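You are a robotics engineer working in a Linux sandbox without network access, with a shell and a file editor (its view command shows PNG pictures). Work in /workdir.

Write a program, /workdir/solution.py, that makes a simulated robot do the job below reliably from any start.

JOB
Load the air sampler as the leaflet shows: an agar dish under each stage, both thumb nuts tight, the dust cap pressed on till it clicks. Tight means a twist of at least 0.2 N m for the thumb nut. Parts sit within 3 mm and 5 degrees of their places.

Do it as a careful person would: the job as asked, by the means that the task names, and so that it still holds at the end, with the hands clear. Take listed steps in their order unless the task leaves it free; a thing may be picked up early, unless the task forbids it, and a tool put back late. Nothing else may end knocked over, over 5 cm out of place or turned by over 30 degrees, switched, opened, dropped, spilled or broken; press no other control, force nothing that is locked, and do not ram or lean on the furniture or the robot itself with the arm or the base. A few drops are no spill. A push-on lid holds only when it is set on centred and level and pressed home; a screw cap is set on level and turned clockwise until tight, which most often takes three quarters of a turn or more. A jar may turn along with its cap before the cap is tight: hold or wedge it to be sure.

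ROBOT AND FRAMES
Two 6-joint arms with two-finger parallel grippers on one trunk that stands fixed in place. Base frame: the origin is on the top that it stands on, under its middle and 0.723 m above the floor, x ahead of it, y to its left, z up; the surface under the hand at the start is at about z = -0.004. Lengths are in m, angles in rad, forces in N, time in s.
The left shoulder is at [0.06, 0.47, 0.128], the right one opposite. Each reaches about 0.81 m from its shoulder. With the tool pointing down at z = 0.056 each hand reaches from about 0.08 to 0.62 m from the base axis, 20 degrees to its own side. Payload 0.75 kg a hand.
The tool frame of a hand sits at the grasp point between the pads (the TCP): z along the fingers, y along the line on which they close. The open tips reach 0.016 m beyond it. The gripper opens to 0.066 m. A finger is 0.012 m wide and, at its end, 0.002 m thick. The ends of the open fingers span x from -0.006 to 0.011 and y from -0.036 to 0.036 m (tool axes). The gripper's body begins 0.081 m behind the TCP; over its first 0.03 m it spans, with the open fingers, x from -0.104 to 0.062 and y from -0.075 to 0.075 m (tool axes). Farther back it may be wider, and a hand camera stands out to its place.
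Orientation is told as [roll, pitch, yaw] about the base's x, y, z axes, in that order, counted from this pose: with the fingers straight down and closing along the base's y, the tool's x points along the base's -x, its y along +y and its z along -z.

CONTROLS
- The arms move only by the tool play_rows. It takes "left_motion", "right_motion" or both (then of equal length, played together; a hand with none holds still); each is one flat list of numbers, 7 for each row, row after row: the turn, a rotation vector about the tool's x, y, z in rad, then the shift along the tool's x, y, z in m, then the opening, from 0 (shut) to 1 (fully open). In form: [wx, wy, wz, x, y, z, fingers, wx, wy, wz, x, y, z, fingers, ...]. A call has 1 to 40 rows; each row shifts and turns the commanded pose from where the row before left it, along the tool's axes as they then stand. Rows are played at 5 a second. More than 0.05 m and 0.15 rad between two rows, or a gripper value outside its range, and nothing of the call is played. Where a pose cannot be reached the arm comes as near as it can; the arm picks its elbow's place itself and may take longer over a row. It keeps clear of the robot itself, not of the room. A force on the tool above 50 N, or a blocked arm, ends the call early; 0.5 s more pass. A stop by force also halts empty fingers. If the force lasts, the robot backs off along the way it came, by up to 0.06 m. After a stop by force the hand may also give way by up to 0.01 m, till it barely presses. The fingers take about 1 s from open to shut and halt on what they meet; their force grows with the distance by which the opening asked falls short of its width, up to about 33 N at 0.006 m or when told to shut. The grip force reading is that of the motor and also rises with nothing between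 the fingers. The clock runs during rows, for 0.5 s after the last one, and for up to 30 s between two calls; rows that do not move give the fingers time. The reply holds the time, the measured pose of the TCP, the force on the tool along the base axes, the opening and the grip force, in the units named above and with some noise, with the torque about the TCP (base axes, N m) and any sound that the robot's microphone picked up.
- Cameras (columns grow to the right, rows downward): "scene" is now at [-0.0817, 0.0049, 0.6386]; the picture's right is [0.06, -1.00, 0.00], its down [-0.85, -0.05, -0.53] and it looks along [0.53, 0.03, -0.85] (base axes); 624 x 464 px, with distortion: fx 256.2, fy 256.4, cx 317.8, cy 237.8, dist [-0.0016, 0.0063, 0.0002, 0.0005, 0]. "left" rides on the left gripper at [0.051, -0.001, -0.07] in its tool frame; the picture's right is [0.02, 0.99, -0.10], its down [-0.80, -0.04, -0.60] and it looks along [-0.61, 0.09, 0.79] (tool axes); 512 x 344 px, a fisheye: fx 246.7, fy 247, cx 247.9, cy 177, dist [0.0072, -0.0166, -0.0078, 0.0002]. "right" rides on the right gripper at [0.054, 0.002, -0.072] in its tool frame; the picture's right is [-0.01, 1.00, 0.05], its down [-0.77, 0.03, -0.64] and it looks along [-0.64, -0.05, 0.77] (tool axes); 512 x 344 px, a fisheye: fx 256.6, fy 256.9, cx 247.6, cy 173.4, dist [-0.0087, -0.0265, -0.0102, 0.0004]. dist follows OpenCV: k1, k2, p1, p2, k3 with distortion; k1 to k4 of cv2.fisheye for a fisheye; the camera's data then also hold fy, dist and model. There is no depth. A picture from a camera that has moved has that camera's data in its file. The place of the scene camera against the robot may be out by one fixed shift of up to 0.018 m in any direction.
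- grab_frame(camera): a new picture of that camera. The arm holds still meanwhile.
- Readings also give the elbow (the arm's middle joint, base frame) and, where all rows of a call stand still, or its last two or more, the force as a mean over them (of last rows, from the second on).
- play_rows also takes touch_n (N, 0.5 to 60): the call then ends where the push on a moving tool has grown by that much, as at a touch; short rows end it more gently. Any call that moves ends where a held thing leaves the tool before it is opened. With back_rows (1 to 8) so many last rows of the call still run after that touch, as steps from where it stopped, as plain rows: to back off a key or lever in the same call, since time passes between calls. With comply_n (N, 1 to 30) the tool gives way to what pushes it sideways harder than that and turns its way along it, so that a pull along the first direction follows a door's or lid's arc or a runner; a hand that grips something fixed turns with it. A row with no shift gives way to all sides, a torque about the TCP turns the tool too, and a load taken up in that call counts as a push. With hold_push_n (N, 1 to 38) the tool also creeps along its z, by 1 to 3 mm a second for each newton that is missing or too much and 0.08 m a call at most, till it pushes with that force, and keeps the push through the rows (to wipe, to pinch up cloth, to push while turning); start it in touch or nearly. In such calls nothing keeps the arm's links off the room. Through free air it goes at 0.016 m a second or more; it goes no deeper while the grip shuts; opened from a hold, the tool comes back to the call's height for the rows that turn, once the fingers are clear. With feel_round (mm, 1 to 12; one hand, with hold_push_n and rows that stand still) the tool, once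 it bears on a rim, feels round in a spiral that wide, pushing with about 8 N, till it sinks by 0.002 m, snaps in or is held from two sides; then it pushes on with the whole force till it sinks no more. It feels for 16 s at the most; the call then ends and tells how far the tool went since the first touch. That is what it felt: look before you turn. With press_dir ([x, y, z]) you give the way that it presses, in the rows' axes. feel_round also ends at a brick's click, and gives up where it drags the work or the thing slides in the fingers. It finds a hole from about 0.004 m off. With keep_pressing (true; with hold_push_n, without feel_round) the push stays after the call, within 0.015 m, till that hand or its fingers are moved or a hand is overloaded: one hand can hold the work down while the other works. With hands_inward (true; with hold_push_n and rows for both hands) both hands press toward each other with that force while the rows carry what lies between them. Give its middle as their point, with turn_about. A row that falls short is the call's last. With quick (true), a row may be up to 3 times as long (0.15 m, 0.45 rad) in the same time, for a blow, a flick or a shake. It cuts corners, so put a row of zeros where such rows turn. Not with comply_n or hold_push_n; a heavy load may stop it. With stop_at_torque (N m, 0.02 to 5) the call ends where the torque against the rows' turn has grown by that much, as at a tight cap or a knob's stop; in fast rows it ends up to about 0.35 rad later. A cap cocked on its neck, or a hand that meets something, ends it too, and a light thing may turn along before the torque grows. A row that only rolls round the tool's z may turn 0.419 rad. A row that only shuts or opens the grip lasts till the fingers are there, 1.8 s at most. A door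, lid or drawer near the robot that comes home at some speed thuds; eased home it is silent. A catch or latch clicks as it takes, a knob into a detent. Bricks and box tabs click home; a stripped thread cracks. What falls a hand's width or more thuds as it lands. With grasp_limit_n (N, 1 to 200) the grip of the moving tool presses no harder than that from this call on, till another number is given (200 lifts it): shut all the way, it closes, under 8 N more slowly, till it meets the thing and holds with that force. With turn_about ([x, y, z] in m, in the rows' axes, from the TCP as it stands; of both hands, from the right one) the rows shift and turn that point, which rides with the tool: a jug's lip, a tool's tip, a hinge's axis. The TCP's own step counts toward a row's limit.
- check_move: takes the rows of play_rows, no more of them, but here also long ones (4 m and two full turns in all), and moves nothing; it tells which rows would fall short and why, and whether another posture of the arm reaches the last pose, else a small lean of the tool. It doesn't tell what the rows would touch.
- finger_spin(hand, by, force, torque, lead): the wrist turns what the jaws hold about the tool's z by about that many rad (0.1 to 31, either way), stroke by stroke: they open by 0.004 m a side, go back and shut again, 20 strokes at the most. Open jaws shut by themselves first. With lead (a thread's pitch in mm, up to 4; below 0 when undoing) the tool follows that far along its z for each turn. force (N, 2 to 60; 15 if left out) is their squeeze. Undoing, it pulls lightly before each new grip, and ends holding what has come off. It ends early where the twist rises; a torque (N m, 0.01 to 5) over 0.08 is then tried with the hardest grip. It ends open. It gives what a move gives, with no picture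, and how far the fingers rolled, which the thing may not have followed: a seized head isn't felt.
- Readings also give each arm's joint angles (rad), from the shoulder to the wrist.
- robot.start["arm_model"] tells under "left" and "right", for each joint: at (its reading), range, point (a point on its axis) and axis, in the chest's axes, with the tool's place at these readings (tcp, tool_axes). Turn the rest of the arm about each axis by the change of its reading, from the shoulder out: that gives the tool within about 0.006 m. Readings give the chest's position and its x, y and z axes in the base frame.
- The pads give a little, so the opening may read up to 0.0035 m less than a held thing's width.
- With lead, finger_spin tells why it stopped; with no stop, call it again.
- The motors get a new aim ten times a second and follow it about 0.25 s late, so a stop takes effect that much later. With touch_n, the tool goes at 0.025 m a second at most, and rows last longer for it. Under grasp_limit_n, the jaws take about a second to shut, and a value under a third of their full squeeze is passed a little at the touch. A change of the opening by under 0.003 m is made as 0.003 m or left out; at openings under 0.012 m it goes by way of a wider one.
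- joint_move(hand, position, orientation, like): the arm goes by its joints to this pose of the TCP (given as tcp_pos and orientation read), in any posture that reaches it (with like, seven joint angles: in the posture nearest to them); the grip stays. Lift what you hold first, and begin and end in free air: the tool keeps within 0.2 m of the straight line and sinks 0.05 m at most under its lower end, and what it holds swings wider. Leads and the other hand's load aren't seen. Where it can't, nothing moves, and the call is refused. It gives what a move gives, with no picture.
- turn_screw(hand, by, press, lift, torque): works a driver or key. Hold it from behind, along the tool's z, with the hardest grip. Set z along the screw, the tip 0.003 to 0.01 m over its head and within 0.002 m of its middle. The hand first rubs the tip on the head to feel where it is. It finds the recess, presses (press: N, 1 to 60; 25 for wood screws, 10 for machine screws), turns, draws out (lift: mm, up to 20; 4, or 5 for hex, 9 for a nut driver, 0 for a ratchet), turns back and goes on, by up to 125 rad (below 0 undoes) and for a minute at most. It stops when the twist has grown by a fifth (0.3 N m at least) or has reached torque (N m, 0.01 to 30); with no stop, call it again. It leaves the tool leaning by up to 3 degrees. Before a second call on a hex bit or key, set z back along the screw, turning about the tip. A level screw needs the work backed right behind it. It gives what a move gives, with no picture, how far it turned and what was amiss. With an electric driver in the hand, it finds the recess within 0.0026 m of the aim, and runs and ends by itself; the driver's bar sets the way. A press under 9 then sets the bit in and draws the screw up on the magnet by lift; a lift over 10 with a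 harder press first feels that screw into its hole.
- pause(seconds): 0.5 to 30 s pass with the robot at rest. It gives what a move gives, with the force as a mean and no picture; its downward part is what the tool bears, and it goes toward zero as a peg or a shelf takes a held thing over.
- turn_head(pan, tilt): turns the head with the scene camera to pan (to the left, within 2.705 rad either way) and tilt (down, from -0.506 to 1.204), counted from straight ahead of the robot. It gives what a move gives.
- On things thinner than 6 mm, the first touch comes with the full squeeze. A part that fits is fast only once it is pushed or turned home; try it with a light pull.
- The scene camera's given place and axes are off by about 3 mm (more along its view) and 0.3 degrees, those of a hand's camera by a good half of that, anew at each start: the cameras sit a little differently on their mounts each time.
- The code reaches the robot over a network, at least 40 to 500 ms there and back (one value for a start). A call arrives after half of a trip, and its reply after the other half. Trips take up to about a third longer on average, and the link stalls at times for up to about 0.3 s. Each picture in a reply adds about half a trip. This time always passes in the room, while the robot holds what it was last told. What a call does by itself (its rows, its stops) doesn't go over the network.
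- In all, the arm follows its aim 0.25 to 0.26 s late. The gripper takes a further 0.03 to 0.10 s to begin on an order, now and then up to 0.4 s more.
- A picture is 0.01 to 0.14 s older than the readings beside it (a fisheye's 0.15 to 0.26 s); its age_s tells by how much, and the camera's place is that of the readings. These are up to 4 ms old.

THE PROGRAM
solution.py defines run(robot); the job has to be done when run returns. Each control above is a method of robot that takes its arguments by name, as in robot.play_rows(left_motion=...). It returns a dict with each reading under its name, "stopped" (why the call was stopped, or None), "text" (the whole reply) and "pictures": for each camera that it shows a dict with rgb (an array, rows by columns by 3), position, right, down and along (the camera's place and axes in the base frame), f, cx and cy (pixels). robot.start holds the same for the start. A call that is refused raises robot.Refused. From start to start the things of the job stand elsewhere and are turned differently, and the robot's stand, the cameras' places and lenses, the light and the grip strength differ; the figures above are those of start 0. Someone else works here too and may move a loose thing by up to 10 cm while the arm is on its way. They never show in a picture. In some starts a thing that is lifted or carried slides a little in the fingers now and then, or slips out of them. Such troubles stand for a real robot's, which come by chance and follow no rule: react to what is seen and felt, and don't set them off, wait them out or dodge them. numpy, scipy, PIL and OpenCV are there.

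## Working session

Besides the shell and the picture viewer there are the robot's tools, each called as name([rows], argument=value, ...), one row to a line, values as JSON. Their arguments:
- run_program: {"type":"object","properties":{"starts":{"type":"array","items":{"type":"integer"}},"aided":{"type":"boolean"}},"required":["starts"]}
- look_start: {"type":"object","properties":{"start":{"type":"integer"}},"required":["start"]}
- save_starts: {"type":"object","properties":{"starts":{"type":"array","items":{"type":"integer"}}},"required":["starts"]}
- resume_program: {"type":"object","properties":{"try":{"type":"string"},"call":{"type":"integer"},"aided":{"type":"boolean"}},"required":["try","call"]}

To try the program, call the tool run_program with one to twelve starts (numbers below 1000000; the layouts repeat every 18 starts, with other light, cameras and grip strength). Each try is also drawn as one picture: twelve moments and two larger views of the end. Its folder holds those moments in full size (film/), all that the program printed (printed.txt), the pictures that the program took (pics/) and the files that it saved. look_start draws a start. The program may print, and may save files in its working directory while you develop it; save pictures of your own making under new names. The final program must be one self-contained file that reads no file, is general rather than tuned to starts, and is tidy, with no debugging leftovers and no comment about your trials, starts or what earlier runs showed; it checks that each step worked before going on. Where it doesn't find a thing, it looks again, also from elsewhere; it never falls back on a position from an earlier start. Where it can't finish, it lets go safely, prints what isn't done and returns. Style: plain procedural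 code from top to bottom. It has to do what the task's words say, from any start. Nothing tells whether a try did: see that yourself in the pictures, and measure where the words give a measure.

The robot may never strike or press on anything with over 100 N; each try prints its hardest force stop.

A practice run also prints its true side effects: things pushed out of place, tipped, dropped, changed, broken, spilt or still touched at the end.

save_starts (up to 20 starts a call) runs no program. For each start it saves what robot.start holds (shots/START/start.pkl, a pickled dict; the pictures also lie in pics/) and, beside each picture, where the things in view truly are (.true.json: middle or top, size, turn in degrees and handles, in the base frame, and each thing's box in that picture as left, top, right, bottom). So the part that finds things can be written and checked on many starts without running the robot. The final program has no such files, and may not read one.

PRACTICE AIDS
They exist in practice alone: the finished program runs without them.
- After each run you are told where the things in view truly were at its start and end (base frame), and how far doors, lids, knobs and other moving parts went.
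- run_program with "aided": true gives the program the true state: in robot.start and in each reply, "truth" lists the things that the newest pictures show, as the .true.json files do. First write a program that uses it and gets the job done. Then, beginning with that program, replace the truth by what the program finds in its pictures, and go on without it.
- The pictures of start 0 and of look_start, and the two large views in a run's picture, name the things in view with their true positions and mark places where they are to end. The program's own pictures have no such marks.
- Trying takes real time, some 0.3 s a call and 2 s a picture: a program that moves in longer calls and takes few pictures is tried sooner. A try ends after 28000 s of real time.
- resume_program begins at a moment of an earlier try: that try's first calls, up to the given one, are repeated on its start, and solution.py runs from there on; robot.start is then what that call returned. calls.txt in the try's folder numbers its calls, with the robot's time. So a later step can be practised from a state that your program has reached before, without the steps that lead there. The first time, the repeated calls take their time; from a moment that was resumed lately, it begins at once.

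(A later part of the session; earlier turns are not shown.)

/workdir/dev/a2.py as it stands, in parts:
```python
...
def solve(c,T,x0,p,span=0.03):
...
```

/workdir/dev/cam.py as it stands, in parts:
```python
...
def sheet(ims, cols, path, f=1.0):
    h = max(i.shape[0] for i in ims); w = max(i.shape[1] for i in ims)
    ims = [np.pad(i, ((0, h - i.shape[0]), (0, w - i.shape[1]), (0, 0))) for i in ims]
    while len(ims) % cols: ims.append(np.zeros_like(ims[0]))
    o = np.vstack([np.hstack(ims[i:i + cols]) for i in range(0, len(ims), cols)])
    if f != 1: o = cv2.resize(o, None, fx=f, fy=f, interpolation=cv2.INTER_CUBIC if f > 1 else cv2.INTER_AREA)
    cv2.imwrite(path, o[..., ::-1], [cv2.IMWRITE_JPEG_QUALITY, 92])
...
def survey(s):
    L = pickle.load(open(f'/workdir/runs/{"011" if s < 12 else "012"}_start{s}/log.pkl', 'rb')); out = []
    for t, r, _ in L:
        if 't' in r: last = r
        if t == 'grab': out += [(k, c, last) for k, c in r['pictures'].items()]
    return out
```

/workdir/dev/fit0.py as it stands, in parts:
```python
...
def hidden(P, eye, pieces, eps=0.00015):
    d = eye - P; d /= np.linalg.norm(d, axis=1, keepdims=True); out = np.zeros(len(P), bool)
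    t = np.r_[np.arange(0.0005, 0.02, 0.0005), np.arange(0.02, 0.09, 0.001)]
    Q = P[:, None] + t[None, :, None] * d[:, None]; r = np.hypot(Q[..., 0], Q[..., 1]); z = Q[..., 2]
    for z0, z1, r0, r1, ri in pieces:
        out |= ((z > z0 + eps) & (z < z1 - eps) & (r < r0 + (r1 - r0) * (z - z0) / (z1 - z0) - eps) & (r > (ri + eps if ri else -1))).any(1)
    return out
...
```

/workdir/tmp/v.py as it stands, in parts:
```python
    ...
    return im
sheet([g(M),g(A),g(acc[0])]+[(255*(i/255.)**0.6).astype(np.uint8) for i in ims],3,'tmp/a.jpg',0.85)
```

```bash
mkdir -p /workdir/src && cd /workdir
cat > src/1_base.py <<'E'
"""Load the six-stage air sampler as its leaflet shows.

The parts are found with the head camera and then measured by fitting their outlines to the
pictures of the hand cameras. One Kalman filter holds the places of all things together with the
errors of the arms and cameras, so every picture also calibrates the arm that took it.
"""
from collections import namedtuple
from types import SimpleNamespace

import cv2
import numpy as np
from numpy.linalg import inv, norm, solve
from scipy.spatial.transform import Rotation

MM = 0.001
UP = np.array([0.0, 0.0, 1.0])

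# ---------------------------------------------------------------------------------------------
# What the things look like. Sizes are in mm, before the width and height factors of the day.
# ---------------------------------------------------------------------------------------------

# Ranges of hue (degrees), saturation and brightness (against the table's).
PAINTS = {
    "table": (180, 225, 0.15, 0.6, 0.75, 1.3),
    "purple": (255, 295, 0.4, 1.0, 0.3, 1.3),
    "blue": (205, 235, 0.6, 1.0, 0.3, 1.3),
    "green": (115, 165, 0.45, 1.0, 0.2, 1.2),
    "yellow": (44, 64, 0.5, 1.0, 0.5, 1.7),
    "orange": (12, 32, 0.5, 1.0, 0.5, 1.7),
    "red": (-20, 8, 0.5, 1.0, 0.4, 1.6),
    "agar": (27, 54, 0.4, 1.0, 0.8, 1.9),
    "brass": (30, 62, 0.4, 1.0, 0.25, 1.2),
    "sieve": (-180, 540, 0.0, 0.2, 0.65, 1.9),
    "white": (-180, 540, 0.0, 0.15, 1.0, 2.2),
    "steel": (-180, 540, 0.0, 0.25, 0.6, 1.1),
    "rod": (180, 240, 0.1, 0.4, 0.45, 0.85),
    "grey": (180, 260, 0.0, 0.35, 0.35, 0.75),
    "black": (-180, 540, 0.0, 0.4, 0.0, 0.42),
    "clear": (20, 60, 0.0, 0.5, 0.6, 1.0),
}
PAINT = {name: number for number, name in enumerate(PAINTS)}
STAGES = ["purple", "blue", "green", "yellow", "orange", "red"]

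# A round solid has the radius a at its foot and b at its top; a square one has the half sides
# a (along x) and b (along y). Bores are given as (y, radius).
Solid = namedtuple("Solid", "paint foot top a b bores y square", defaults=((), 0.0, False))

POST_Y = 80.0
PLATE_TOP = 12.0
HUB_TOP = 30.0
STAGE_STEP = 19.0
COLLAR = 5.2
POST_TOP = 179.0
STUD_TOP = 208.0
SHAPES = {
    "sampler": [Solid("grey", 0, PLATE_TOP, 45, 100, square=True),
                Solid("steel", PLATE_TOP, HUB_TOP, 30, 30),
                Solid("steel", HUB_TOP, HUB_TOP + COLLAR, 26.5, 26.5, [(0, 24.5)]),
                Solid("black", HUB_TOP, HUB_TOP + 0.1, 3.5, 3.5)]
               + [Solid("rod", PLATE_TOP, POST_TOP, 6, 6, y=y) for y in (-POST_Y, POST_Y)]
               + [Solid("rod", POST_TOP, STUD_TOP, 4, 4, y=y) for y in (-POST_Y, POST_Y)],
    "dish": [Solid("agar", 6.9, 7, 22.3, 22.3), Solid("clear", 0, 6.9, 22.3, 22.3)],
    "cone": [Solid("steel", 0, 11, 30, 30), Solid("steel", 11, 35.3, 30, 14.5),
             Solid("steel", 35.3, 63, 9, 9), Solid("black", 63, 63.1, 7, 7)],
    "bar": [Solid("black", 0, 12, 16, 95, [(-POST_Y, 4.7), (0, 10), (POST_Y, 4.7)], square=True)],
    "nut": [Solid("brass", 4, 14, 13, 13), Solid("brass", 0, 4, 8.5, 8.5),
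            Solid("black", 14, 14.1, 4.3, 4.3)],
    "cap": [Solid("white", 0, 16, 12, 12)],
}
SHAPES.update({paint: [Solid(paint, 0, STAGE_STEP, 30, 30),
                       Solid(paint, STAGE_STEP, STAGE_STEP + COLLAR, 26.5, 26.5, [(0, 24.5)]),
                       Solid("sieve", STAGE_STEP, STAGE_STEP + 0.1, 25, 25)] for paint in STAGES})

# The outline of a finger as its camera sees it, and further corners that close its body:
# tool x, distance outward from the pad, tool z.
FINGER_OUTLINE = np.array([[-10.5, 0, -40], [-1, 0, 17], [8, 0, 17], [19.5, 17, -26.5]])
FINGER_ROOT = np.array([[-15, 0, -68], [24, 30, -40], [30, 60, -50], [30, 60, -80], [-15, 30, -80]])
FULL_OPENING = 0.066

world = SimpleNamespace()


class Setback(Exception):
    """A step did not work out and has to be tried anew."""


# ---------------------------------------------------------------------------------------------
# Poses (4 x 4 matrices) and the arms' kinematics
# ---------------------------------------------------------------------------------------------

UPPER_ARM = np.array([0.06, 0.0, 0.3])
FOREARM = 0.3
HAND = 0.1997
JOINT_LOW = np.array([-3.0, -1.75, 0.36, -3.0, 0.15, -3.05])
JOINT_HIGH = np.array([3.0, 1.2, 3.05, 3.0, 2.17, 3.05])
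FINGERS_DOWN = np.diag([-1.0, 1.0, -1.0])


def about(axis, angle):
    """Rotation matrices about the x, y or z axis (0, 1, 2)."""
    i, j = (axis + 1) % 3, (axis + 2) % 3
    turn = np.zeros(np.shape(angle) + (3, 3))
    turn[..., axis, axis] = 1
    turn[..., i, i] = turn[..., j, j] = np.cos(angle)
    turn[..., j, i] = np.sin(angle)
    turn[..., i, j] = -np.sin(angle)
    return turn


def pose(place=(0, 0, 0), turn=np.eye(3)):
    result = np.zeros(np.shape(turn)[:-2] + (4, 4))
    result[..., :3, :3], result[..., :3, 3], result[..., 3, 3] = turn, place, 1
    return result


def from_vector(vector):
    """The pose of a shift and a rotation vector."""
    return pose(vector[:3], cv2.Rodrigues(np.array(vector[3:6], float))[0])


def difference(to, since):
    """Shift and rotation vector from one pose to another, along the axes they are given in."""
    turn = Rotation.from_matrix(to[:3, :3] @ since[:3, :3].T).as_rotvec()
    return np.concatenate([to[:3, 3] - since[:3, 3], turn])


def displaced(start, vector):
    """The pose whose difference from start is the vector."""
    return pose(start[:3, 3] + vector[:3], from_vector(vector)[:3, :3] @ start[:3, :3])


def carry(frame, points):
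    return np.asarray(points) @ np.swapaxes(frame[..., :3, :3], -1, -2) + frame[..., None, :3, 3]


def raised(start, height):
    return pose(UP * height) @ start


def unit(vectors):
    return vectors / (norm(vectors, axis=-1, keepdims=True) + 1e-12)


def heading(vector):
    return np.arctan2(vector[1], vector[0])


def lean(frame):
    """The angle between a frame's z axis and the plumb line."""
    return np.arccos(np.minimum(abs(frame[..., 2, 2]), 1))


def links(arm, joints):
    """Elbow, wrist and tool pose for one or many sets of joint angles."""
    q = np.moveaxis(np.asarray(joints), -1, 0)
    upper = about(2, arm.side * q[0]) @ about(1, q[1])
    fore = upper @ about(1, q[2])
    turn = fore @ about(2, arm.side * q[3]) @ about(1, q[4]) @ about(2, arm.side * q[5])
    elbow = arm.shoulder + upper @ UPPER_ARM
    wrist = elbow + FOREARM * fore[..., 2]
    return elbow, wrist, pose(wrist + HAND * turn[..., 2], turn)


def forward(arm, joints):
    return links(arm, joints)[2]


def inverse(arm, tool):
    """The joint angles for a tool pose; a pose too far off gives a stretched elbow."""
    wrist = tool[:3, 3] - HAND * tool[:3, 2] - arm.shoulder
    upper, crook = norm(UPPER_ARM), np.arctan2(UPPER_ARM[0], UPPER_ARM[2])
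    bend = np.arccos(np.clip((wrist @ wrist - upper ** 2 - FOREARM ** 2) / (2 * upper * FOREARM), -1, 1))
    slope = (np.arctan2(norm(wrist[:2]), wrist[2])
             - np.arctan2(FOREARM * np.sin(bend), upper + FOREARM * np.cos(bend)))
    rest = (about(2, heading(wrist)) @ about(1, slope + bend)).T @ tool[:3, :3]
    return np.array([arm.side * heading(wrist), slope - crook, bend + crook,
                     arm.side * heading(rest[:, 2]), np.arccos(np.clip(rest[2, 2], -1, 1)),
                     arm.side * np.arctan2(rest[2, 1], -rest[2, 0])])


def slack(joints):
    """How far the joints are from their limits; below zero they are beyond them."""
    return np.minimum(joints - JOINT_LOW, JOINT_HIGH - joints).min()


def weight_torques(arm, joints):
    """Roughly what the arm's own weight puts on each joint, in N m."""
    elbow, wrist, tool = links(arm, joints)
    on_wrist = 0.81 * tool[:3, 2] - 0.16 * tool[:3, 0]
    on_elbow = on_wrist + 15.8 * (wrist - elbow)
    on_shoulder = on_elbow + 26.8 * (elbow - arm.shoulder)
    hinge = about(2, arm.side * joints[0])[:, 1]
    wrist_hinge = tool[:3, :3] @ about(2, -arm.side * joints[5])[:, 1]
    axes = np.array([UP, hinge, hinge, arm.side * unit(wrist - elbow), wrist_hinge, UP])
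    levers = np.array([UP, on_shoulder, on_elbow, on_wrist, on_wrist, UP])
    return levers[:, 0] * axes[:, 1] - levers[:, 1] * axes[:, 0]


E
cat > src/2_filter.py <<'E'
# ---------------------------------------------------------------------------------------------
# The estimate: one state vector (world.state) with its covariance (world.doubt)
# ---------------------------------------------------------------------------------------------

def unknowns(spread):
    """Add unknowns with these standard deviations to the state and return their indices."""
    index = len(world.state) + np.arange(len(spread))
    world.state = np.pad(world.state, (0, len(spread)))
    world.doubt = np.pad(world.doubt, (0, len(spread)))
    loosen(index, spread)
    return index


def loosen(index, spread):
    world.doubt[index, index] += np.square(spread)


def spread_of(across, height, tilt, spin):
    return np.array([across, across, height, tilt, tilt, spin])


def new_thing(kind):
    return SimpleNamespace(kind=kind, base=None, turn=np.eye(3), index=unknowns(np.zeros(6)))


def put(thing, base, local, spread):
    """Start a thing's estimate anew: at a local pose on the table, on the sampler or in a hand."""
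    thing.base, thing.turn = base, local[:3, :3].copy()
    world.state[thing.index] = np.concatenate([local[:3, 3], np.zeros(3)])
    world.doubt[thing.index, :] = world.doubt[:, thing.index] = 0
    loosen(thing.index, spread)


def scale():
    """Metres per nominal mm along a thing's x, y and z."""
    return MM * np.exp(world.state[world.size][[0, 0, 1]])


def table_height():
    return world.state[world.table[0]]


def true_tool(arm, joints=None):
    """Where the tool truly is when the motors read these angles."""
    joints = arm.joints if joints is None else joints
    state = world.state
    bent = joints + state[arm.offsets] + state[arm.sag] * weight_torques(arm, joints)
    return pose(state[arm.footing]) @ forward(arm, bent) @ from_vector(state[arm.wobble])


def joints_for(arm, tool):
    """What the motors read when the tool truly has this pose."""
    joints = wanted = inverse(arm, pose(-world.state[arm.footing]) @ tool
                              @ inv(from_vector(world.state[arm.wobble])))
    for _ in range(3):
        joints = wanted - world.state[arm.offsets] - world.state[arm.sag] * weight_torques(arm, joints)
    return joints


def where(thing):
    vector = world.state[thing.index]
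    local = displaced(pose(turn=thing.turn), vector)
    if thing.base == "table":
        return raised(local, table_height())
    if thing.base == "sampler":
        return where(world.sampler) @ pose(vector[:3] * scale() / MM, local[:3, :3])
    return true_tool(world.arms[thing.base]) @ local


def camera_pose(view):
    if view.camera == "scene":
        return (pose(world.state[world.head_shift]) @ view.given
                @ from_vector(world.state[world.head_mount]))
    arm = world.arms[view.camera]
    return true_tool(arm, view.joints) @ arm.bracket @ from_vector(world.state[arm.mount])


def let_wobble(arm):
    """The part of an arm's error that its model lacks is forgotten as the arm moves on."""
    kept = np.exp(-norm(arm.joints - arm.last_seen_at) / 0.8 - 0.01)
    world.state[arm.wobble] *= kept
    world.doubt[arm.wobble, :] *= kept
    world.doubt[:, arm.wobble] *= kept
    loosen(arm.wobble, np.sqrt(1 - kept ** 2) * spread_of(0.8 * MM, 0.8 * MM, 0.003, 0.003))
    arm.last_seen_at = arm.joints


def expectation(view, thing):
    """A thing's pose before the camera, and how that pose and its size depend on the state."""
    camera, place = camera_pose(view), where(thing)
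    seen = inv(camera) @ place
    slopes = np.zeros((8, len(world.state)))
    slopes[[6, 7], world.size] = thing.kind != "fingers"
    of_camera = world.errors[view.camera]
    of_thing = np.concatenate([thing.index, world.errors[thing.base]])
    for i in np.union1d(of_camera, of_thing):
        world.state[i] += 1e-6
        moved = (inv(camera_pose(view) if i in of_camera else camera)
                 @ (where(thing) if i in of_thing else place))
        world.state[i] -= 1e-6
        turn = moved[:3, :3] @ seen[:3, :3].T
        slopes[:6, i] = np.concatenate([(moved - seen)[:3, 3], turn[[2, 0, 1], [1, 2, 0]]]) / 1e-6
    return seen, slopes


def believe(match):
    """The Kalman step for a fitted outline."""
    cross = world.doubt @ match.slopes.T
    world.state += cross @ solve(match.prior, match.change)
    gain = match.information @ inv(np.eye(8) + match.prior @ match.information)
    world.doubt -= cross @ (gain + gain.T) @ cross.T / 2


def set_up(robot):
    start = robot.start
    vars(world).clear()
    world.robot, world.state, world.doubt = robot, np.zeros(0), np.zeros((0, 0))
    world.random = np.random.default_rng(0)
    world.table, world.size = unknowns([0.008]), unknowns([0.07, 0.07])
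    world.head_shift = unknowns([0.008] * 3)
    world.head_mount = unknowns(spread_of(0.002, 0.004, 0.005, 0.005))
    world.sampler = new_thing("sampler")
    world.parts = [new_thing(kind) for kind in ["dish"] * 6 + STAGES + ["bar", "cap", "nut", "nut", "cone"]]
    world.fingers = new_thing("fingers")
    world.clutter = []
    world.errors = {"scene": np.concatenate([world.head_shift, world.head_mount]), "table": world.table,
                    "sampler": np.concatenate([world.table, world.size, world.sampler.index])}
    world.arms = {}
    for name, side in (("left", -1), ("right", 1)):
        arm = SimpleNamespace(
            name=name, side=side, shoulder=np.array([0.06, -0.47 * side, 0.128]), grip=1.0,
            offsets=unknowns([0.012, 0.015, 0.02, 0.035, 0.035, 0.035]),
            sag=unknowns([1e-5, 0.002, 0.004, 0.008, 0.008, 1e-5]), footing=unknowns([0.003] * 3),
            wobble=unknowns(spread_of(0.8 * MM, 0.8 * MM, 0.003, 0.003)),
            mount=unknowns(spread_of(1.2 * MM, 2.2 * MM, 0.003, 0.003)))
        world.arms[name] = arm
        world.errors[name] = np.arange(arm.offsets[0], arm.mount[-1] + 1)
    take_readings(start)
    for arm in world.arms.values():
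        arm.bracket = inv(forward(arm, arm.joints)) @ given_pose(start["pictures"][arm.name])
        arm.last_seen_at = arm.aim = arm.joints


def take_readings(reply):
    for name, arm in world.arms.items():
        turn = Rotation.from_euler("xyz", reply[name + "_orientation"]).as_matrix() @ FINGERS_DOWN
        arm.joints = inverse(arm, pose(reply[name + "_tcp_pos"], turn))
        arm.opening = reply[name + "_opening"]
    return reply


E
cat > src/3_vision.py <<'E'
# ---------------------------------------------------------------------------------------------
# Pictures: cameras, ray casting and the fit of a thing's outline
# ---------------------------------------------------------------------------------------------

# From RGB to brightness (given less weight, for the shading) and two colour differences.
OPPONENT = np.array([[0.3, 0.3, 0.3], [0.707, -0.707, 0.0], [0.408, 0.408, -0.816]], np.float32)


def given_pose(picture):
    left, _, right = np.linalg.svd(np.array([picture["right"], picture["down"], picture["along"]]).T)
    return pose(picture["position"], left @ right)


def distort(lens, flat):
    """Apply the lens to ideal picture coordinates (for a fisheye, angles off its axis)."""
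    k = lens["dist"]
    r2 = np.minimum((flat ** 2).sum(-1, keepdims=True), 2.0 if lens["model"] == "fisheye" else 4.0)
    if lens["model"] == "fisheye":
        return flat * (1 + r2 * (k[0] + r2 * (k[1] + r2 * (k[2] + r2 * k[3]))))
    skew = np.array([k[3], k[2]])
    return flat * (1 + r2 * (k[0] + r2 * (k[1] + r2 * k[4])) + 2 * flat @ skew[:, None]) + r2 * skew


def project(view, points):
    """Pixels of points that are given in the camera's frame."""
    flat = points[..., :2] / np.maximum(points[..., 2:], 1e-3)
    if view.lens["model"] == "fisheye":
        off_axis = norm(points[..., :2], axis=-1, keepdims=True)
        flat = unit(points[..., :2]) * np.arctan2(off_axis, points[..., 2:])
    return distort(view.lens, flat) * view.focal + view.centre


def rays(view, pixels):
    flat = wanted = (pixels - view.centre) / view.focal
    for _ in range(10):
        flat = flat + wanted - distort(view.lens, flat)
    if view.lens["model"] == "fisheye":
        angle = norm(flat, axis=-1, keepdims=True)
        return np.concatenate([unit(flat) * np.sin(angle), np.cos(angle)], -1)
    return unit(np.concatenate([flat, np.ones_like(flat[..., :1])], -1))


def sample(image, pixels):
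    return cv2.remap(image, pixels.astype(np.float32), None, cv2.INTER_LINEAR)


def finger_points(corners, side, opening):
    return (corners * MM + [0, opening / 2, 0]) * [1, side, 1]


def make_view(camera, picture):
    rgb = np.asarray(picture["rgb"], np.float32)
    view = SimpleNamespace(camera=camera, lens=picture, given=given_pose(picture), colours=rgb @ OPPONENT.T,
                           focal=np.array([picture["f"], picture["fy"]]),
                           centre=np.array([picture["cx"], picture["cy"]]))
    view.hsv = cv2.cvtColor(cv2.GaussianBlur(rgb, (0, 0), 0.6), cv2.COLOR_RGB2HSV)
    bluish = (abs(view.hsv[..., 0] - 203) < 25) & (view.hsv[..., 1] > 0.12) & (view.hsv[..., 2] > 70)
    bluish &= view.hsv[..., 1] * view.hsv[..., 2] > 25
    view.table = np.median(view.hsv[bluish], axis=0) if bluish.sum() > 500 else np.array([205, 0.3, 180])
    tints = np.array([np.reshape(ranges, (3, 2)).mean(1) for ranges in PAINTS.values()]) * [1, 1, view.table[2]]
    tints[PAINT["table"]] = view.table
    tints[:, 0] %= 360
    tints[:, 2] = np.minimum(tints[:, 2], 255)
    view.tints = cv2.cvtColor(tints[None].astype(np.float32), cv2.COLOR_HSV2RGB)[0] @ OPPONENT.T
    view.frame = np.zeros(rgb.shape[:2], np.float32)
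    cv2.fillConvexPoly(view.frame, cv2.convexHull(cv2.findNonZero(np.uint8(view.hsv[..., 2] > 30))), 1)
    view.frame = cv2.erode(view.frame, np.ones((9, 9)), borderValue=0)
    view.free = view.frame.copy()
    if camera != "scene":
        arm = world.arms[camera]
        view.joints = arm.joints = inverse(arm, view.given @ inv(arm.bracket))
        corners = np.vstack([FINGER_OUTLINE, FINGER_ROOT, FINGER_OUTLINE[:1]])
        rim = np.linspace(corners[:-1], corners[1:], 8, axis=1).reshape(-1, 3)
        for side in (-1, 1):
            points = carry(inv(camera_pose(view)) @ true_tool(arm), finger_points(rim, side, arm.opening))
            pixels = np.int32(project(view, points).round())
            cv2.fillPoly(view.free, [pixels], 0)
            cv2.polylines(view.free, [pixels], True, 0, 9)
    for arm in world.arms.values():
        let_wobble(arm)
    return view


def likeness(view, paint):
    """How well each pixel goes with a paint, from 0 to 1."""
    low, high = np.reshape(PAINTS[paint], (3, 2)).T
    off = view.hsv / [1, 1, view.table[2]] - (low + high) / 2
    off[..., 0] = (off[..., 0] + 180) % 360 - 180
    beyond = (abs(off) - (high - low) / 2) / [5, 0.12, 0.12]
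    return np.clip(1 - beyond, 0, 1).prod(-1).astype(np.float32)


def through_round(eye, ways, radius, flare=0.0):
    """Where rays enter and leave an endless upright cylinder or cone (radius at the eye's height)."""
    growth = flare * ways[:, 2]
    a = (ways[:, :2] ** 2).sum(1) - growth ** 2 + 1e-12
    b = ways[:, :2] @ eye[:2] - radius * growth
    square = b * b - a * (eye[:2] @ eye[:2] - radius ** 2)
    root = np.sqrt(np.maximum(square, 0))
    enter = np.where((a < 0) & (growth < 0), -np.inf, (-b - root) / a)
    leave = np.where((a < 0) & (growth > 0), np.inf, (-b + root) / a)
    return np.where(square > 0, enter, np.inf), leave


def first_hit(solid, eye, ways):
    eye = eye - [0, solid.y, 0]
    corners = np.array([[-solid.a, -solid.b, solid.foot], [solid.a, solid.b, solid.top]])
    near, far = np.sort((corners[:, None] - eye) / (ways + 1e-12), axis=0)
    if solid.square:
        enter, leave = near.max(1), far.min(1)
    else:
        flare = (solid.b - solid.a) / (solid.top - solid.foot)
        enter, leave = through_round(eye, ways, solid.a + flare * (eye[2] - solid.foot), flare)
        enter, leave = np.maximum(enter, near[:, 2]), np.minimum(leave, far[:, 2])
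    for y, radius in solid.bores:
        into, out = through_round(eye - [0, y, 0], ways, radius)
        enter = np.where((into < enter) & (enter < out), out, enter)
    return np.where((enter > 0) & (enter < leave), enter, np.inf)


def known_things():
    return [thing for thing in [world.sampler] + world.parts if thing.base]


def cast(view, pixels, things):
    """The distance and the paint that these things would show at the pixels."""
    camera = camera_pose(view)
    ways = rays(view, pixels.reshape(-1, 2)) @ camera[:3, :3].T
    depth, paint = np.full(len(ways), np.inf), np.full(len(ways), PAINT["table"])
    for thing in things:
        place = where(thing)
        eye, local = (camera[:3, 3] - place[:3, 3]) @ place[:3, :3] / scale(), ways @ place[:3, :3] / scale()
        extent = max(np.hypot(abs(s.y) + np.hypot(s.a, s.b), s.top) for s in SHAPES[thing.kind])
        if eye @ eye - ((unit(local) @ eye) ** 2).max(initial=0) < extent ** 2:
            for solid in SHAPES[thing.kind]:
                hit = first_hit(solid, eye, local)
                paint[hit < depth] = PAINT[solid.paint]
                depth = np.minimum(depth, hit)
    return depth.reshape(pixels.shape[:-1]), paint.reshape(pixels.shape[:-1])


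def line_edge(start, end, spacing):
    """An edge is given as rows of a point and the edge's direction there."""
    count = int(np.clip(norm(end - start) / spacing, 0, 24))
    points = start + np.outer((np.arange(count) + 0.5) / max(count, 1), end - start)
    return np.hstack([points, np.tile(unit(end - start), (count, 1))])


def circle_edge(y, z, radius, spacing):
    count = int(np.clip(2 * np.pi * radius / spacing, 10, 90))
    turns = about(2, np.arange(count) * 2 * np.pi / count)
    return np.hstack([radius * turns[:, :, 0] + [0, y, z], turns[:, :, 1]])


def solid_edges(solid, eye, spacing):
    levels = [(solid.top, solid.b)] + [(solid.foot, solid.a)] * (solid.top - solid.foot > 1)
    edges = [circle_edge(solid.y + y, z, radius, spacing) for y, radius in solid.bores for z, _ in levels]
    if solid.square:
        corners = np.array([[1, 1, 0], [1, -1, 0], [-1, -1, 0], [-1, 1, 0]]) * [solid.a, solid.b, 0.0]
        for corner, following in zip(corners, np.roll(corners, 1, axis=0)):
            edges += [line_edge(corner + UP * z, following + UP * z, spacing) for z, _ in levels]
            edges.append(line_edge(corner + UP * solid.foot, corner + UP * solid.top, spacing))
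        return edges
    edges += [circle_edge(solid.y, z, radius, spacing) for z, radius in levels]
    eye = eye - [0, solid.y, 0]
    at_eye = solid.a + (solid.b - solid.a) * (eye[2] - solid.foot) / (solid.top - solid.foot)
    if abs(at_eye) < norm(eye[:2]):
        for side in (-1, 1):
            out = about(2, heading(eye) + side * np.arccos(at_eye / norm(eye[:2])))[:, 0]
            edges.append(line_edge(out * solid.a + [0, solid.y, solid.foot],
                                   out * solid.b + [0, solid.y, solid.top], spacing))
    return edges


def normals_of(view, seen, edges):
    pixels = project(view, carry(seen, edges[:, :3]))
    along = unit(project(view, carry(seen, edges[:, :3] + 1e-5 * unit(edges[:, 3:]))) - pixels)
    return pixels, along[:, ::-1] * [1, -1]


def outline(view, thing, seen):
    """The thing's edges that are in sight and part two paints, and the colour step across each."""
    if thing.kind == "fingers":
        edges = []
        for side in (-1, 1):
            corners = finger_points(FINGER_OUTLINE, side, world.arms[view.camera].opening)[::side]
            edges += [line_edge(a, b, 1.2 * MM) for a, b in zip(corners[:-1], corners[1:])]
        edges = np.vstack(edges)
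        edges = edges[sample(view.frame, normals_of(view, seen, edges)[0][None])[0] > 0.99]
        return edges, np.tile([60.0, 0, 0], (len(edges), 1))
    eye = inv(seen)[:3, 3] / scale()
    edges = []
    for solid in SHAPES[thing.kind]:
        if solid.paint != "clear":
            edges += solid_edges(solid, eye, 3 * norm(eye - [0, solid.y, solid.top]) / view.focal[0])
    edges = np.vstack(edges) * np.tile(scale(), 2)
    pixels, normals = normals_of(view, seen, edges)
    depth, paint = cast(view, pixels + np.multiply.outer([0, -0.5, 0.5], normals), known_things())
    shown = ((depth[0] > norm(carry(seen, edges[:, :3]), axis=1) - MM) & (paint[1] != paint[2])
             & (sample(view.free, pixels[None])[0] > 0.99))
    return edges[shown], (view.tints[paint[2]] - view.tints[paint[1]])[shown]


def likely_shifts(view, pixels, normals, steps, doubt):
    """The few shifts in the picture, within the doubt, at which the outline meets most edges."""
    reach = int(np.clip(3.5 * np.sqrt(np.linalg.eigvalsh(doubt)[-1]), 2, 60))
    stride = 1 + reach // 25
    axis = np.arange(-reach, reach + 1, stride)
    shifts = np.stack(np.meshgrid(axis, axis), -1)
    score = np.zeros(shifts.shape[:2], np.float32)
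    some = slice(None, None, 1 + len(pixels) // 120)
    for pixel, normal, step in zip(pixels[some], normals[some], steps[some]):
        across = (0.5 + stride) * normal
        rise = sample(view.colours, pixel + across + shifts) - sample(view.colours, pixel - across + shifts)
        score += np.clip(rise @ unit(step) / (0.5 * norm(step) + 5), -0.3, 1) / len(pixels[some])
    score -= 0.01 * (shifts @ inv(doubt + np.eye(2)) * shifts).sum(-1)
    peaks = (score >= cv2.dilate(score, np.ones((5, 5)))) & (score >= score.max() - 0.15)
    return shifts[peaks][np.argsort(-score[peaks])[:3]]


def nearest_edges(view, pixels, normals, steps, reach):
    """For each outline point, the distance along its normal to a like edge, and its clearness."""
    offsets = np.arange(-reach - 1.5, reach + 1.6, 0.5)
    line = pixels[:, None] + offsets[:, None] * normals[:, None]
    along = normals[:, None, ::-1] * [1, -1]
    profile = sum(sample(view.colours, line + k * along) for k in (-1, 0, 1)) / 3
    profile = (profile * unit(steps)[:, None]).sum(-1)
    rise = (profile[:, 4:] + profile[:, 3:-1] - profile[:, 1:-3] - profile[:, :-4]) / 3
    offsets, before, here, after = offsets[3:-3], rise[:, :-2], rise[:, 1:-1], rise[:, 2:]
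    peaks = np.maximum(here, 0) * (here >= before) * (here > after)
    best = np.arange(len(pixels)), (peaks * np.exp(-(offsets / reach) ** 2)).argmax(1)
    fine = (after - before)[best] / np.maximum((2 * here - before - after)[best], 1e-6) / 4
    clearness = np.clip((peaks[best] - 1.5) / (0.08 * norm(steps, axis=1) + 1.5), 0, 1)
    return offsets[best[1]] + np.clip(fine, -0.5, 0.5), clearness


def pixel_slopes(view, seen, edges):
    """How the edges' pixels move with the thing's shift, turn, width and height."""
    points = carry(seen, edges[:, :3])
    moves = [np.tile(axis, (len(edges), 1)) for axis in np.eye(3)]
    moves += [np.cross(axis, points - seen[:3, 3]) for axis in np.eye(3)]
    moves += [edges[:, :3] * grown @ seen[:3, :3].T for grown in ([1, 1, 0], [0, 0, 1])]
    return np.moveaxis(project(view, points + 1e-6 * np.array(moves)) - project(view, points), 0, -1) / 1e-6


def refine(view, seen, edges, steps, prior, change):
    """Pull the outline onto the picture's edges by robust least squares."""
    firmness = inv(prior)
    for reach in (6, 4, 3, 2, 2):
        now, grown = displaced(seen, change), edges * np.exp(change[[6, 6, 7, 6, 6, 7]])
        pixels, normals = normals_of(view, now, grown)
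        slopes = (pixel_slopes(view, now, grown) * normals[..., None]).sum(1)
        offsets, clearness = nearest_edges(view, pixels, normals, steps, reach)
        step = np.zeros(8)
        for tolerance in np.geomspace(reach, 0.4 * reach, 5):
            weights = clearness / (1 + ((offsets - slopes @ step) / tolerance) ** 2) ** 2
            information = slopes.T @ (slopes * weights[:, None]) * min(3, 150 / len(edges))
            pull = slopes.T @ (weights * offsets) * min(3, 150 / len(edges))
            step = solve(information + firmness, pull - firmness @ change)
        change = change + step
    quality = np.mean(clearness * (abs(offsets - slopes @ step) < 1))
    return SimpleNamespace(change=change, prior=prior, information=information, quality=quality,
                           surprise=np.sqrt(change @ firmness @ change), pixels=pixels)


def fit(view, thing):
    """Fit a thing's outline near its expected place; None if too little of it is in sight."""
    seen = inv(camera_pose(view)) @ where(thing)
    edges, steps = outline(view, thing, seen)
    if len(edges) < 10:
        return None
    seen, slopes = expectation(view, thing)
    pixels, normals = normals_of(view, seen, edges)
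    middle = carry(seen, edges[:, :3]).mean(0)
    blur = 0.3 / norm(pixels.std(0))
    prior = np.diag(np.square([0.001 * norm(middle)] * 3 + [2 * blur] * 3 + [blur, 3 * blur]))
    prior = prior * (0.01 if thing.kind == "fingers" else 1) + slopes @ world.doubt @ slopes.T
    drift = pixel_slopes(view, seen, edges).mean(0)
    doubt = drift @ prior @ drift.T
    matches = []
    for shift in likely_shifts(view, pixels, normals, steps, doubt):
        change = prior @ drift.T @ solve(doubt + 0.3 * np.eye(2), shift)
        match = refine(view, seen, edges, steps, prior, change)
        if abs(match.pixels - pixels).max() > 2.5:
            anew = outline_after(view, thing, slopes, match)
            match = refine(view, seen, *anew, prior, match.change) if len(anew[0]) >= 10 else match
        match.slopes = slopes
        matches.append(match)
    return max(matches, key=lambda match: match.quality - 0.01 * match.surprise ** 2)


def outline_after(view, thing, slopes, match):
    """The outline as it would be if the match were believed, at the present size."""
    state, size = world.state, scale()
    world.state = state + world.doubt @ slopes.T @ solve(match.prior, match.change)
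    edges, steps = outline(view, thing, inv(camera_pose(view)) @ where(thing))
    if thing.kind != "fingers":
        edges = edges * np.tile(size / scale(), 2)
    world.state = state
    return edges, steps


def measure(view, thing, least=0.6):
    """Update the estimate from a thing's outline: True if seen, False if missing, None if hidden."""
    match = fit(view, thing)
    if match is None:
        return None
    good = match.quality > least and match.surprise < 5.5
    if good:
        believe(match)
    return bool(good)


E
cat > dev/build.py <<'E'
import sys, glob
src = ''.join(open(f).read() for f in sorted(glob.glob('/workdir/src/[0-9]*.py'))).rstrip() + '\n'
open('/workdir/dev/sol.py', 'w').write(src)
if len(sys.argv) > 1:
    extra = ''.join('\n\n' + open(f).read() for f in sys.argv[1:] if f != 'final')
    open('/workdir/solution.py', 'w').write(src + extra)
E
cat > dev/off.py <<'E'
import sys; sys.path.insert(0,'/workdir/dev')
import cam; from cam import sheet, truth, survey
import sol; from sol import *
import pickle, time
np.set_printoptions(precision=2,suppress=True,linewidth=200)
def kind(t):
    n=t['name'].split(); return n[0] if n[-1]=='stage' else n[-1]
def scales(T):
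    a={t['name'].split()[-1]:t['size'] for t in T}; return a['bar'][0]/.190, (a['cone'][2]+a['stage'][2])/.08716
def begin(s):
    L=pickle.load(open(f'/workdir/runs/{"011" if s < 12 else "012"}_start{s}/log.pkl','rb'))
    set_up(SimpleNamespace(start=L[0][1]))
def draw(view, things=None, f=2, box=None, mask=True, extra=()):
    im=view.lens['rgb'].copy()
    if mask: im[view.free<0.5]=im[view.free<0.5]//2+np.uint8([40,0,0])
    x0,y0,x1,y1=box or (0,0,im.shape[1],im.shape[0])
    im=cv2.warpAffine(im,np.array([[f,0,-x0*f],[0,f,-y0*f]],float),(int((x1-x0)*f),int((y1-y0)*f)),flags=cv2.INTER_CUBIC)
    P=list(extra)
    for t in known_things() if things is None else things:
        seen=inv(camera_pose(view))@where(t); e,_=outline(view,t,seen)
        if len(e): P+=list(normals_of(view,seen,e)[0])
    for p in P: cv2.circle(im,tuple(((p-[x0,y0])*f*16).round().astype(int)),14,(255,0,255),-1,cv2.LINE_AA,4)
    return im
def crop(view, thing, n=300, pad=12, things=None):
    seen=inv(camera_pose(view))@where(thing); e,_=outline(view,thing,seen)
    p=normals_of(view,seen,e)[0] if len(e) else project(view,seen[None,:3,3]); c=(p.max(0)+p.min(0))/2; h=(p.max(0)-p.min(0)).max()/2+pad
    return draw(view,[thing] if things is None else things,n/2/h,(c[0]-h,c[1]-h,c[0]+h+1e-3,c[1]+h+1e-3))
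E
grep -n "HUB" dev/a4.py | head -3
cat > tmp/t1.py <<'E'
import sys; sys.path.insert(0,'dev')
from off import *
ims=[];M=[]
for s in range(18):
    begin(s); V=survey(s); o=[]
    for h,c,r in V[3:]:
        take_readings(r); v=make_view(h,c); put(world.fingers,h,pose(),np.full(6,1e-4)); m=fit(v,world.fingers); o.append(f'{m.quality:.2f}/{m.surprise:.1f}')
        if m.quality>0.5: believe(m)
        if s<3 and len(o)%6==3: ims.append(draw(make_view(h,c),[world.fingers],1.5))
    print(s,*o,[ (world.state[a.mount]*1e3).round(1) for a in world.arms.values()]); M+=[world.state[a.mount]*1e3 for a in world.arms.values()]
print(np.mean(M,0),np.std(M,0))
sheet(ims[:4],2,'tmp/a.jpg')
E
python dev/build.py; time python tmp/t1.py
```

```text
2:HUB=[(341,231),(287,228),(301,206),(325,240),(337,215),(269,193),(340,191),(283,201),(310,209),(309,235),(277,181),(290,209),(282,198),(281,196),(316,206),(290,184),(281,235),(288,243)]
11:    p=onplane(c,HUB[s],0.03)
0 0.72/1.8 0.59/0.4 0.40/1.4 0.70/0.3 0.68/0.4 0.69/0.2 0.72/1.7 0.56/0.4 0.44/0.8 0.72/0.2 0.64/0.5 0.72/0.2 [array([-1.4, -0.6,  0.6,  0.9, -3.2, -2.9]), array([-0.3,  1.9, -0.5,  0.3,  1.2,  1.6])]
1 0.69/2.3 0.62/0.7 0.38/0.7 0.70/0.4 0.66/0.6 0.69/0.2 0.70/2.1 0.60/0.5 0.42/1.0 0.72/0.3 0.64/0.4 0.71/0.3 [array([ 2.3, -0.4,  0.3, -0.6, -2.4, -4.8]), array([ 1.5, -1.5, -2.6, -2.8,  1.9, -0.6])]
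2 0.72/1.6 0.61/1.0 0.41/1.4 0.74/0.6 0.66/0.6 0.71/0.4 0.68/1.4 0.58/0.4 0.34/1.1 0.70/0.2 0.64/0.4 0.71/0.2 [array([-0.8,  0.1,  1.2, -4.3,  5.3,  3.5]), array([ 1.1, -1. , -1.6,  0. ,  0.8, -0.1])]
3 0.68/1.7 0.55/0.5 0.42/1.9 0.70/0.3 0.62/0.4 0.67/0.3 0.70/2.6 0.57/0.8 0.39/1.5 0.72/0.9 0.66/0.5 0.69/0.5 [array([-0. ,  0.3, -3.3,  1.7, -3.2, -1.7]), array([-0.2, -1.2, -1. , -2.4,  7.8,  6.7])]
4 0.70/0.6 0.67/0.7 0.40/1.0 0.74/0.4 0.66/0.5 0.69/0.2 0.70/1.4 0.54/0.3 0.41/1.2 0.70/0.3 0.63/0.5 0.69/0.2 [array([0. , 0.1, 0.8, 2.1, 2. , 1.9]), array([ 0.9,  0.2, -2.7,  2.1,  0.6, -0.2])]
5 0.70/2.4 0.60/0.8 0.38/1.7 0.74/0.8 0.60/0.5 0.71/0.6 0.74/2.4 0.60/0.7 0.42/1.3 0.73/0.4 0.70/0.5 0.70/0.2 [array([ 0.8,  0. , -0.6,  0.2, -7.1, -6.9]), array([-0.3,  0.3, -4. , -0.8,  3.2,  5.2])]
6 0.71/3.4 0.58/0.8 0.38/1.5 0.72/1.2 0.64/0.7 0.70/0.7 0.71/1.6 0.62/0.5 0.37/1.1 0.70/0.5 0.65/0.5 0.71/0.3 [array([ 1. , -1.5,  4.8, -3.5, -7.4, -7.6]), array([ 0. ,  0.7, -2.4, -2.2, -3.4, -3.2])]
7 0.65/1.9 0.66/0.7 0.40/1.0 0.69/0.4 0.63/0.6 0.70/0.3 0.74/2.3 0.56/0.4 0.42/0.8 0.75/0.5 0.63/0.4 0.72/0.3 [array([-0.6,  0.8, -2.9,  2.5,  2.2,  5. ]), array([0.3, 1.2, 2.2, 0.3, 2.9, 5.8])]
8 0.73/1.6 0.60/0.4 0.40/1.3 0.72/0.5 0.64/0.3 0.71/0.3 0.71/2.4 0.50/0.7 0.36/1.3 0.71/0.7 0.65/0.5 0.72/0.5 [array([-0.2, -1.8,  0.4,  1. ,  2.5,  0.8]), array([ 1.2, -1.2, -2.7, -1.9,  4.9,  3.7])]
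9 0.67/2.0 0.55/1.0 0.34/0.8 0.67/1.0 0.65/0.7 0.67/0.9 0.69/1.8 0.62/0.6 0.39/1.0 0.70/0.5 0.60/0.3 0.69/0.3 [array([-0.1,  0.3,  1.9, -9.9,  3.1,  3.8]), array([-0.5, -0.6,  3.7, -2.5,  1.2,  1.1])]
10 0.70/1.4 0.55/0.7 0.44/1.3 0.71/0.6 0.62/0.3 0.71/0.8 0.73/2.4 0.57/1.2 0.50/0.8 0.75/0.6 0.69/0.5 0.70/0.5 [array([ 1.1, -0.7,  0.8, -4.9, -2.4, -2.5]), array([ 2.2, -0.6, -2.3,  0.9,  2.9,  2.4])]
11 0.70/2.7 0.63/1.1 0.41/1.5 0.71/1.0 0.67/0.6 0.73/0.6 0.69/1.6 0.59/0.5 0.46/1.3 0.72/0.6 0.66/0.3 0.72/0.3 [array([-0.1,  0.6,  0.8, -3.4, -9.3, -7.4]), array([ 0.6, -0.1, -1.6, -0.9,  2.7,  3.3])]
12 0.71/1.8 0.56/0.4 0.36/1.2 0.71/0.3 0.63/0.5 0.69/0.2 0.70/3.0 0.61/1.0 0.36/1.3 0.70/0.8 0.63/0.5 0.72/0.6 [array([ 1.5, -0.2,  2.4,  0.5, -2.3, -2.9]), array([-0.1, -0.7,  3.2, -1.1,  8.4,  7.6])]
13 0.66/3.1 0.49/0.9 0.47/2.3 0.69/1.3 0.68/1.0 0.69/0.7 0.74/1.2 0.62/0.6 0.41/0.9 0.72/0.2 0.63/0.7 0.71/0.2 [array([ 0.6,  1.6, -0.6, -4.3, -6.1, -9.8]), array([ 0. , -1. , -1. ,  3.2, -1.4, -1.3])]
14 0.67/0.9 0.66/0.4 0.38/0.8 0.72/0.2 0.64/0.3 0.65/0.4 0.69/1.9 0.65/0.9 0.36/1.3 0.72/0.8 0.68/0.6 0.69/0.7 [array([-0.3, -0.5, -0.6,  1.8, -0.7, -2. ]), array([-0.3, -1. , -1.6, -5.6, -5.2, -3.7])]
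15 0.70/3.4 0.58/0.9 0.34/1.1 0.72/1.0 0.62/0.5 0.69/0.6 0.69/1.6 0.51/0.7 0.34/1.1 0.70/1.0 0.59/0.5 0.66/0.5 [array([  0.4,  -1.8,   0.1,  -0.4,  -7.4, -10.3]), array([ 0.6, -1.7, -0.5, -6.4,  3.3,  1.6])]
16 0.71/1.9 0.61/0.9 0.46/1.3 0.71/0.5 0.61/0.4 0.70/0.4 0.64/2.3 0.55/0.8 0.40/1.8 0.73/0.9 0.66/0.5 0.70/0.4 [array([ 0.4,  0.1, -2.3, -2. ,  5.6,  3.9]), array([-0.3,  0. ,  0.7, -1.8,  6. ,  7.1])]
17 0.70/0.9 0.62/0.7 0.37/1.3 0.72/0.5 0.66/0.5 0.74/0.2 0.64/2.8 0.49/1.2 0.44/1.9 0.71/1.5 0.71/0.7 0.73/0.7 [array([ 0.3,  0.1,  0.1, -3.4,  1.9,  2.6]), array([-1.6, -0.4, -0.7, -0.6,  7.4,  8.9])]
[ 0.26 -0.28 -0.32 -1.33  0.45  0.24] [0.85 0.9  2.02 2.77 4.55 4.85]
real	0m9.469s
user	0m9.055s
sys	0m0.445s
```

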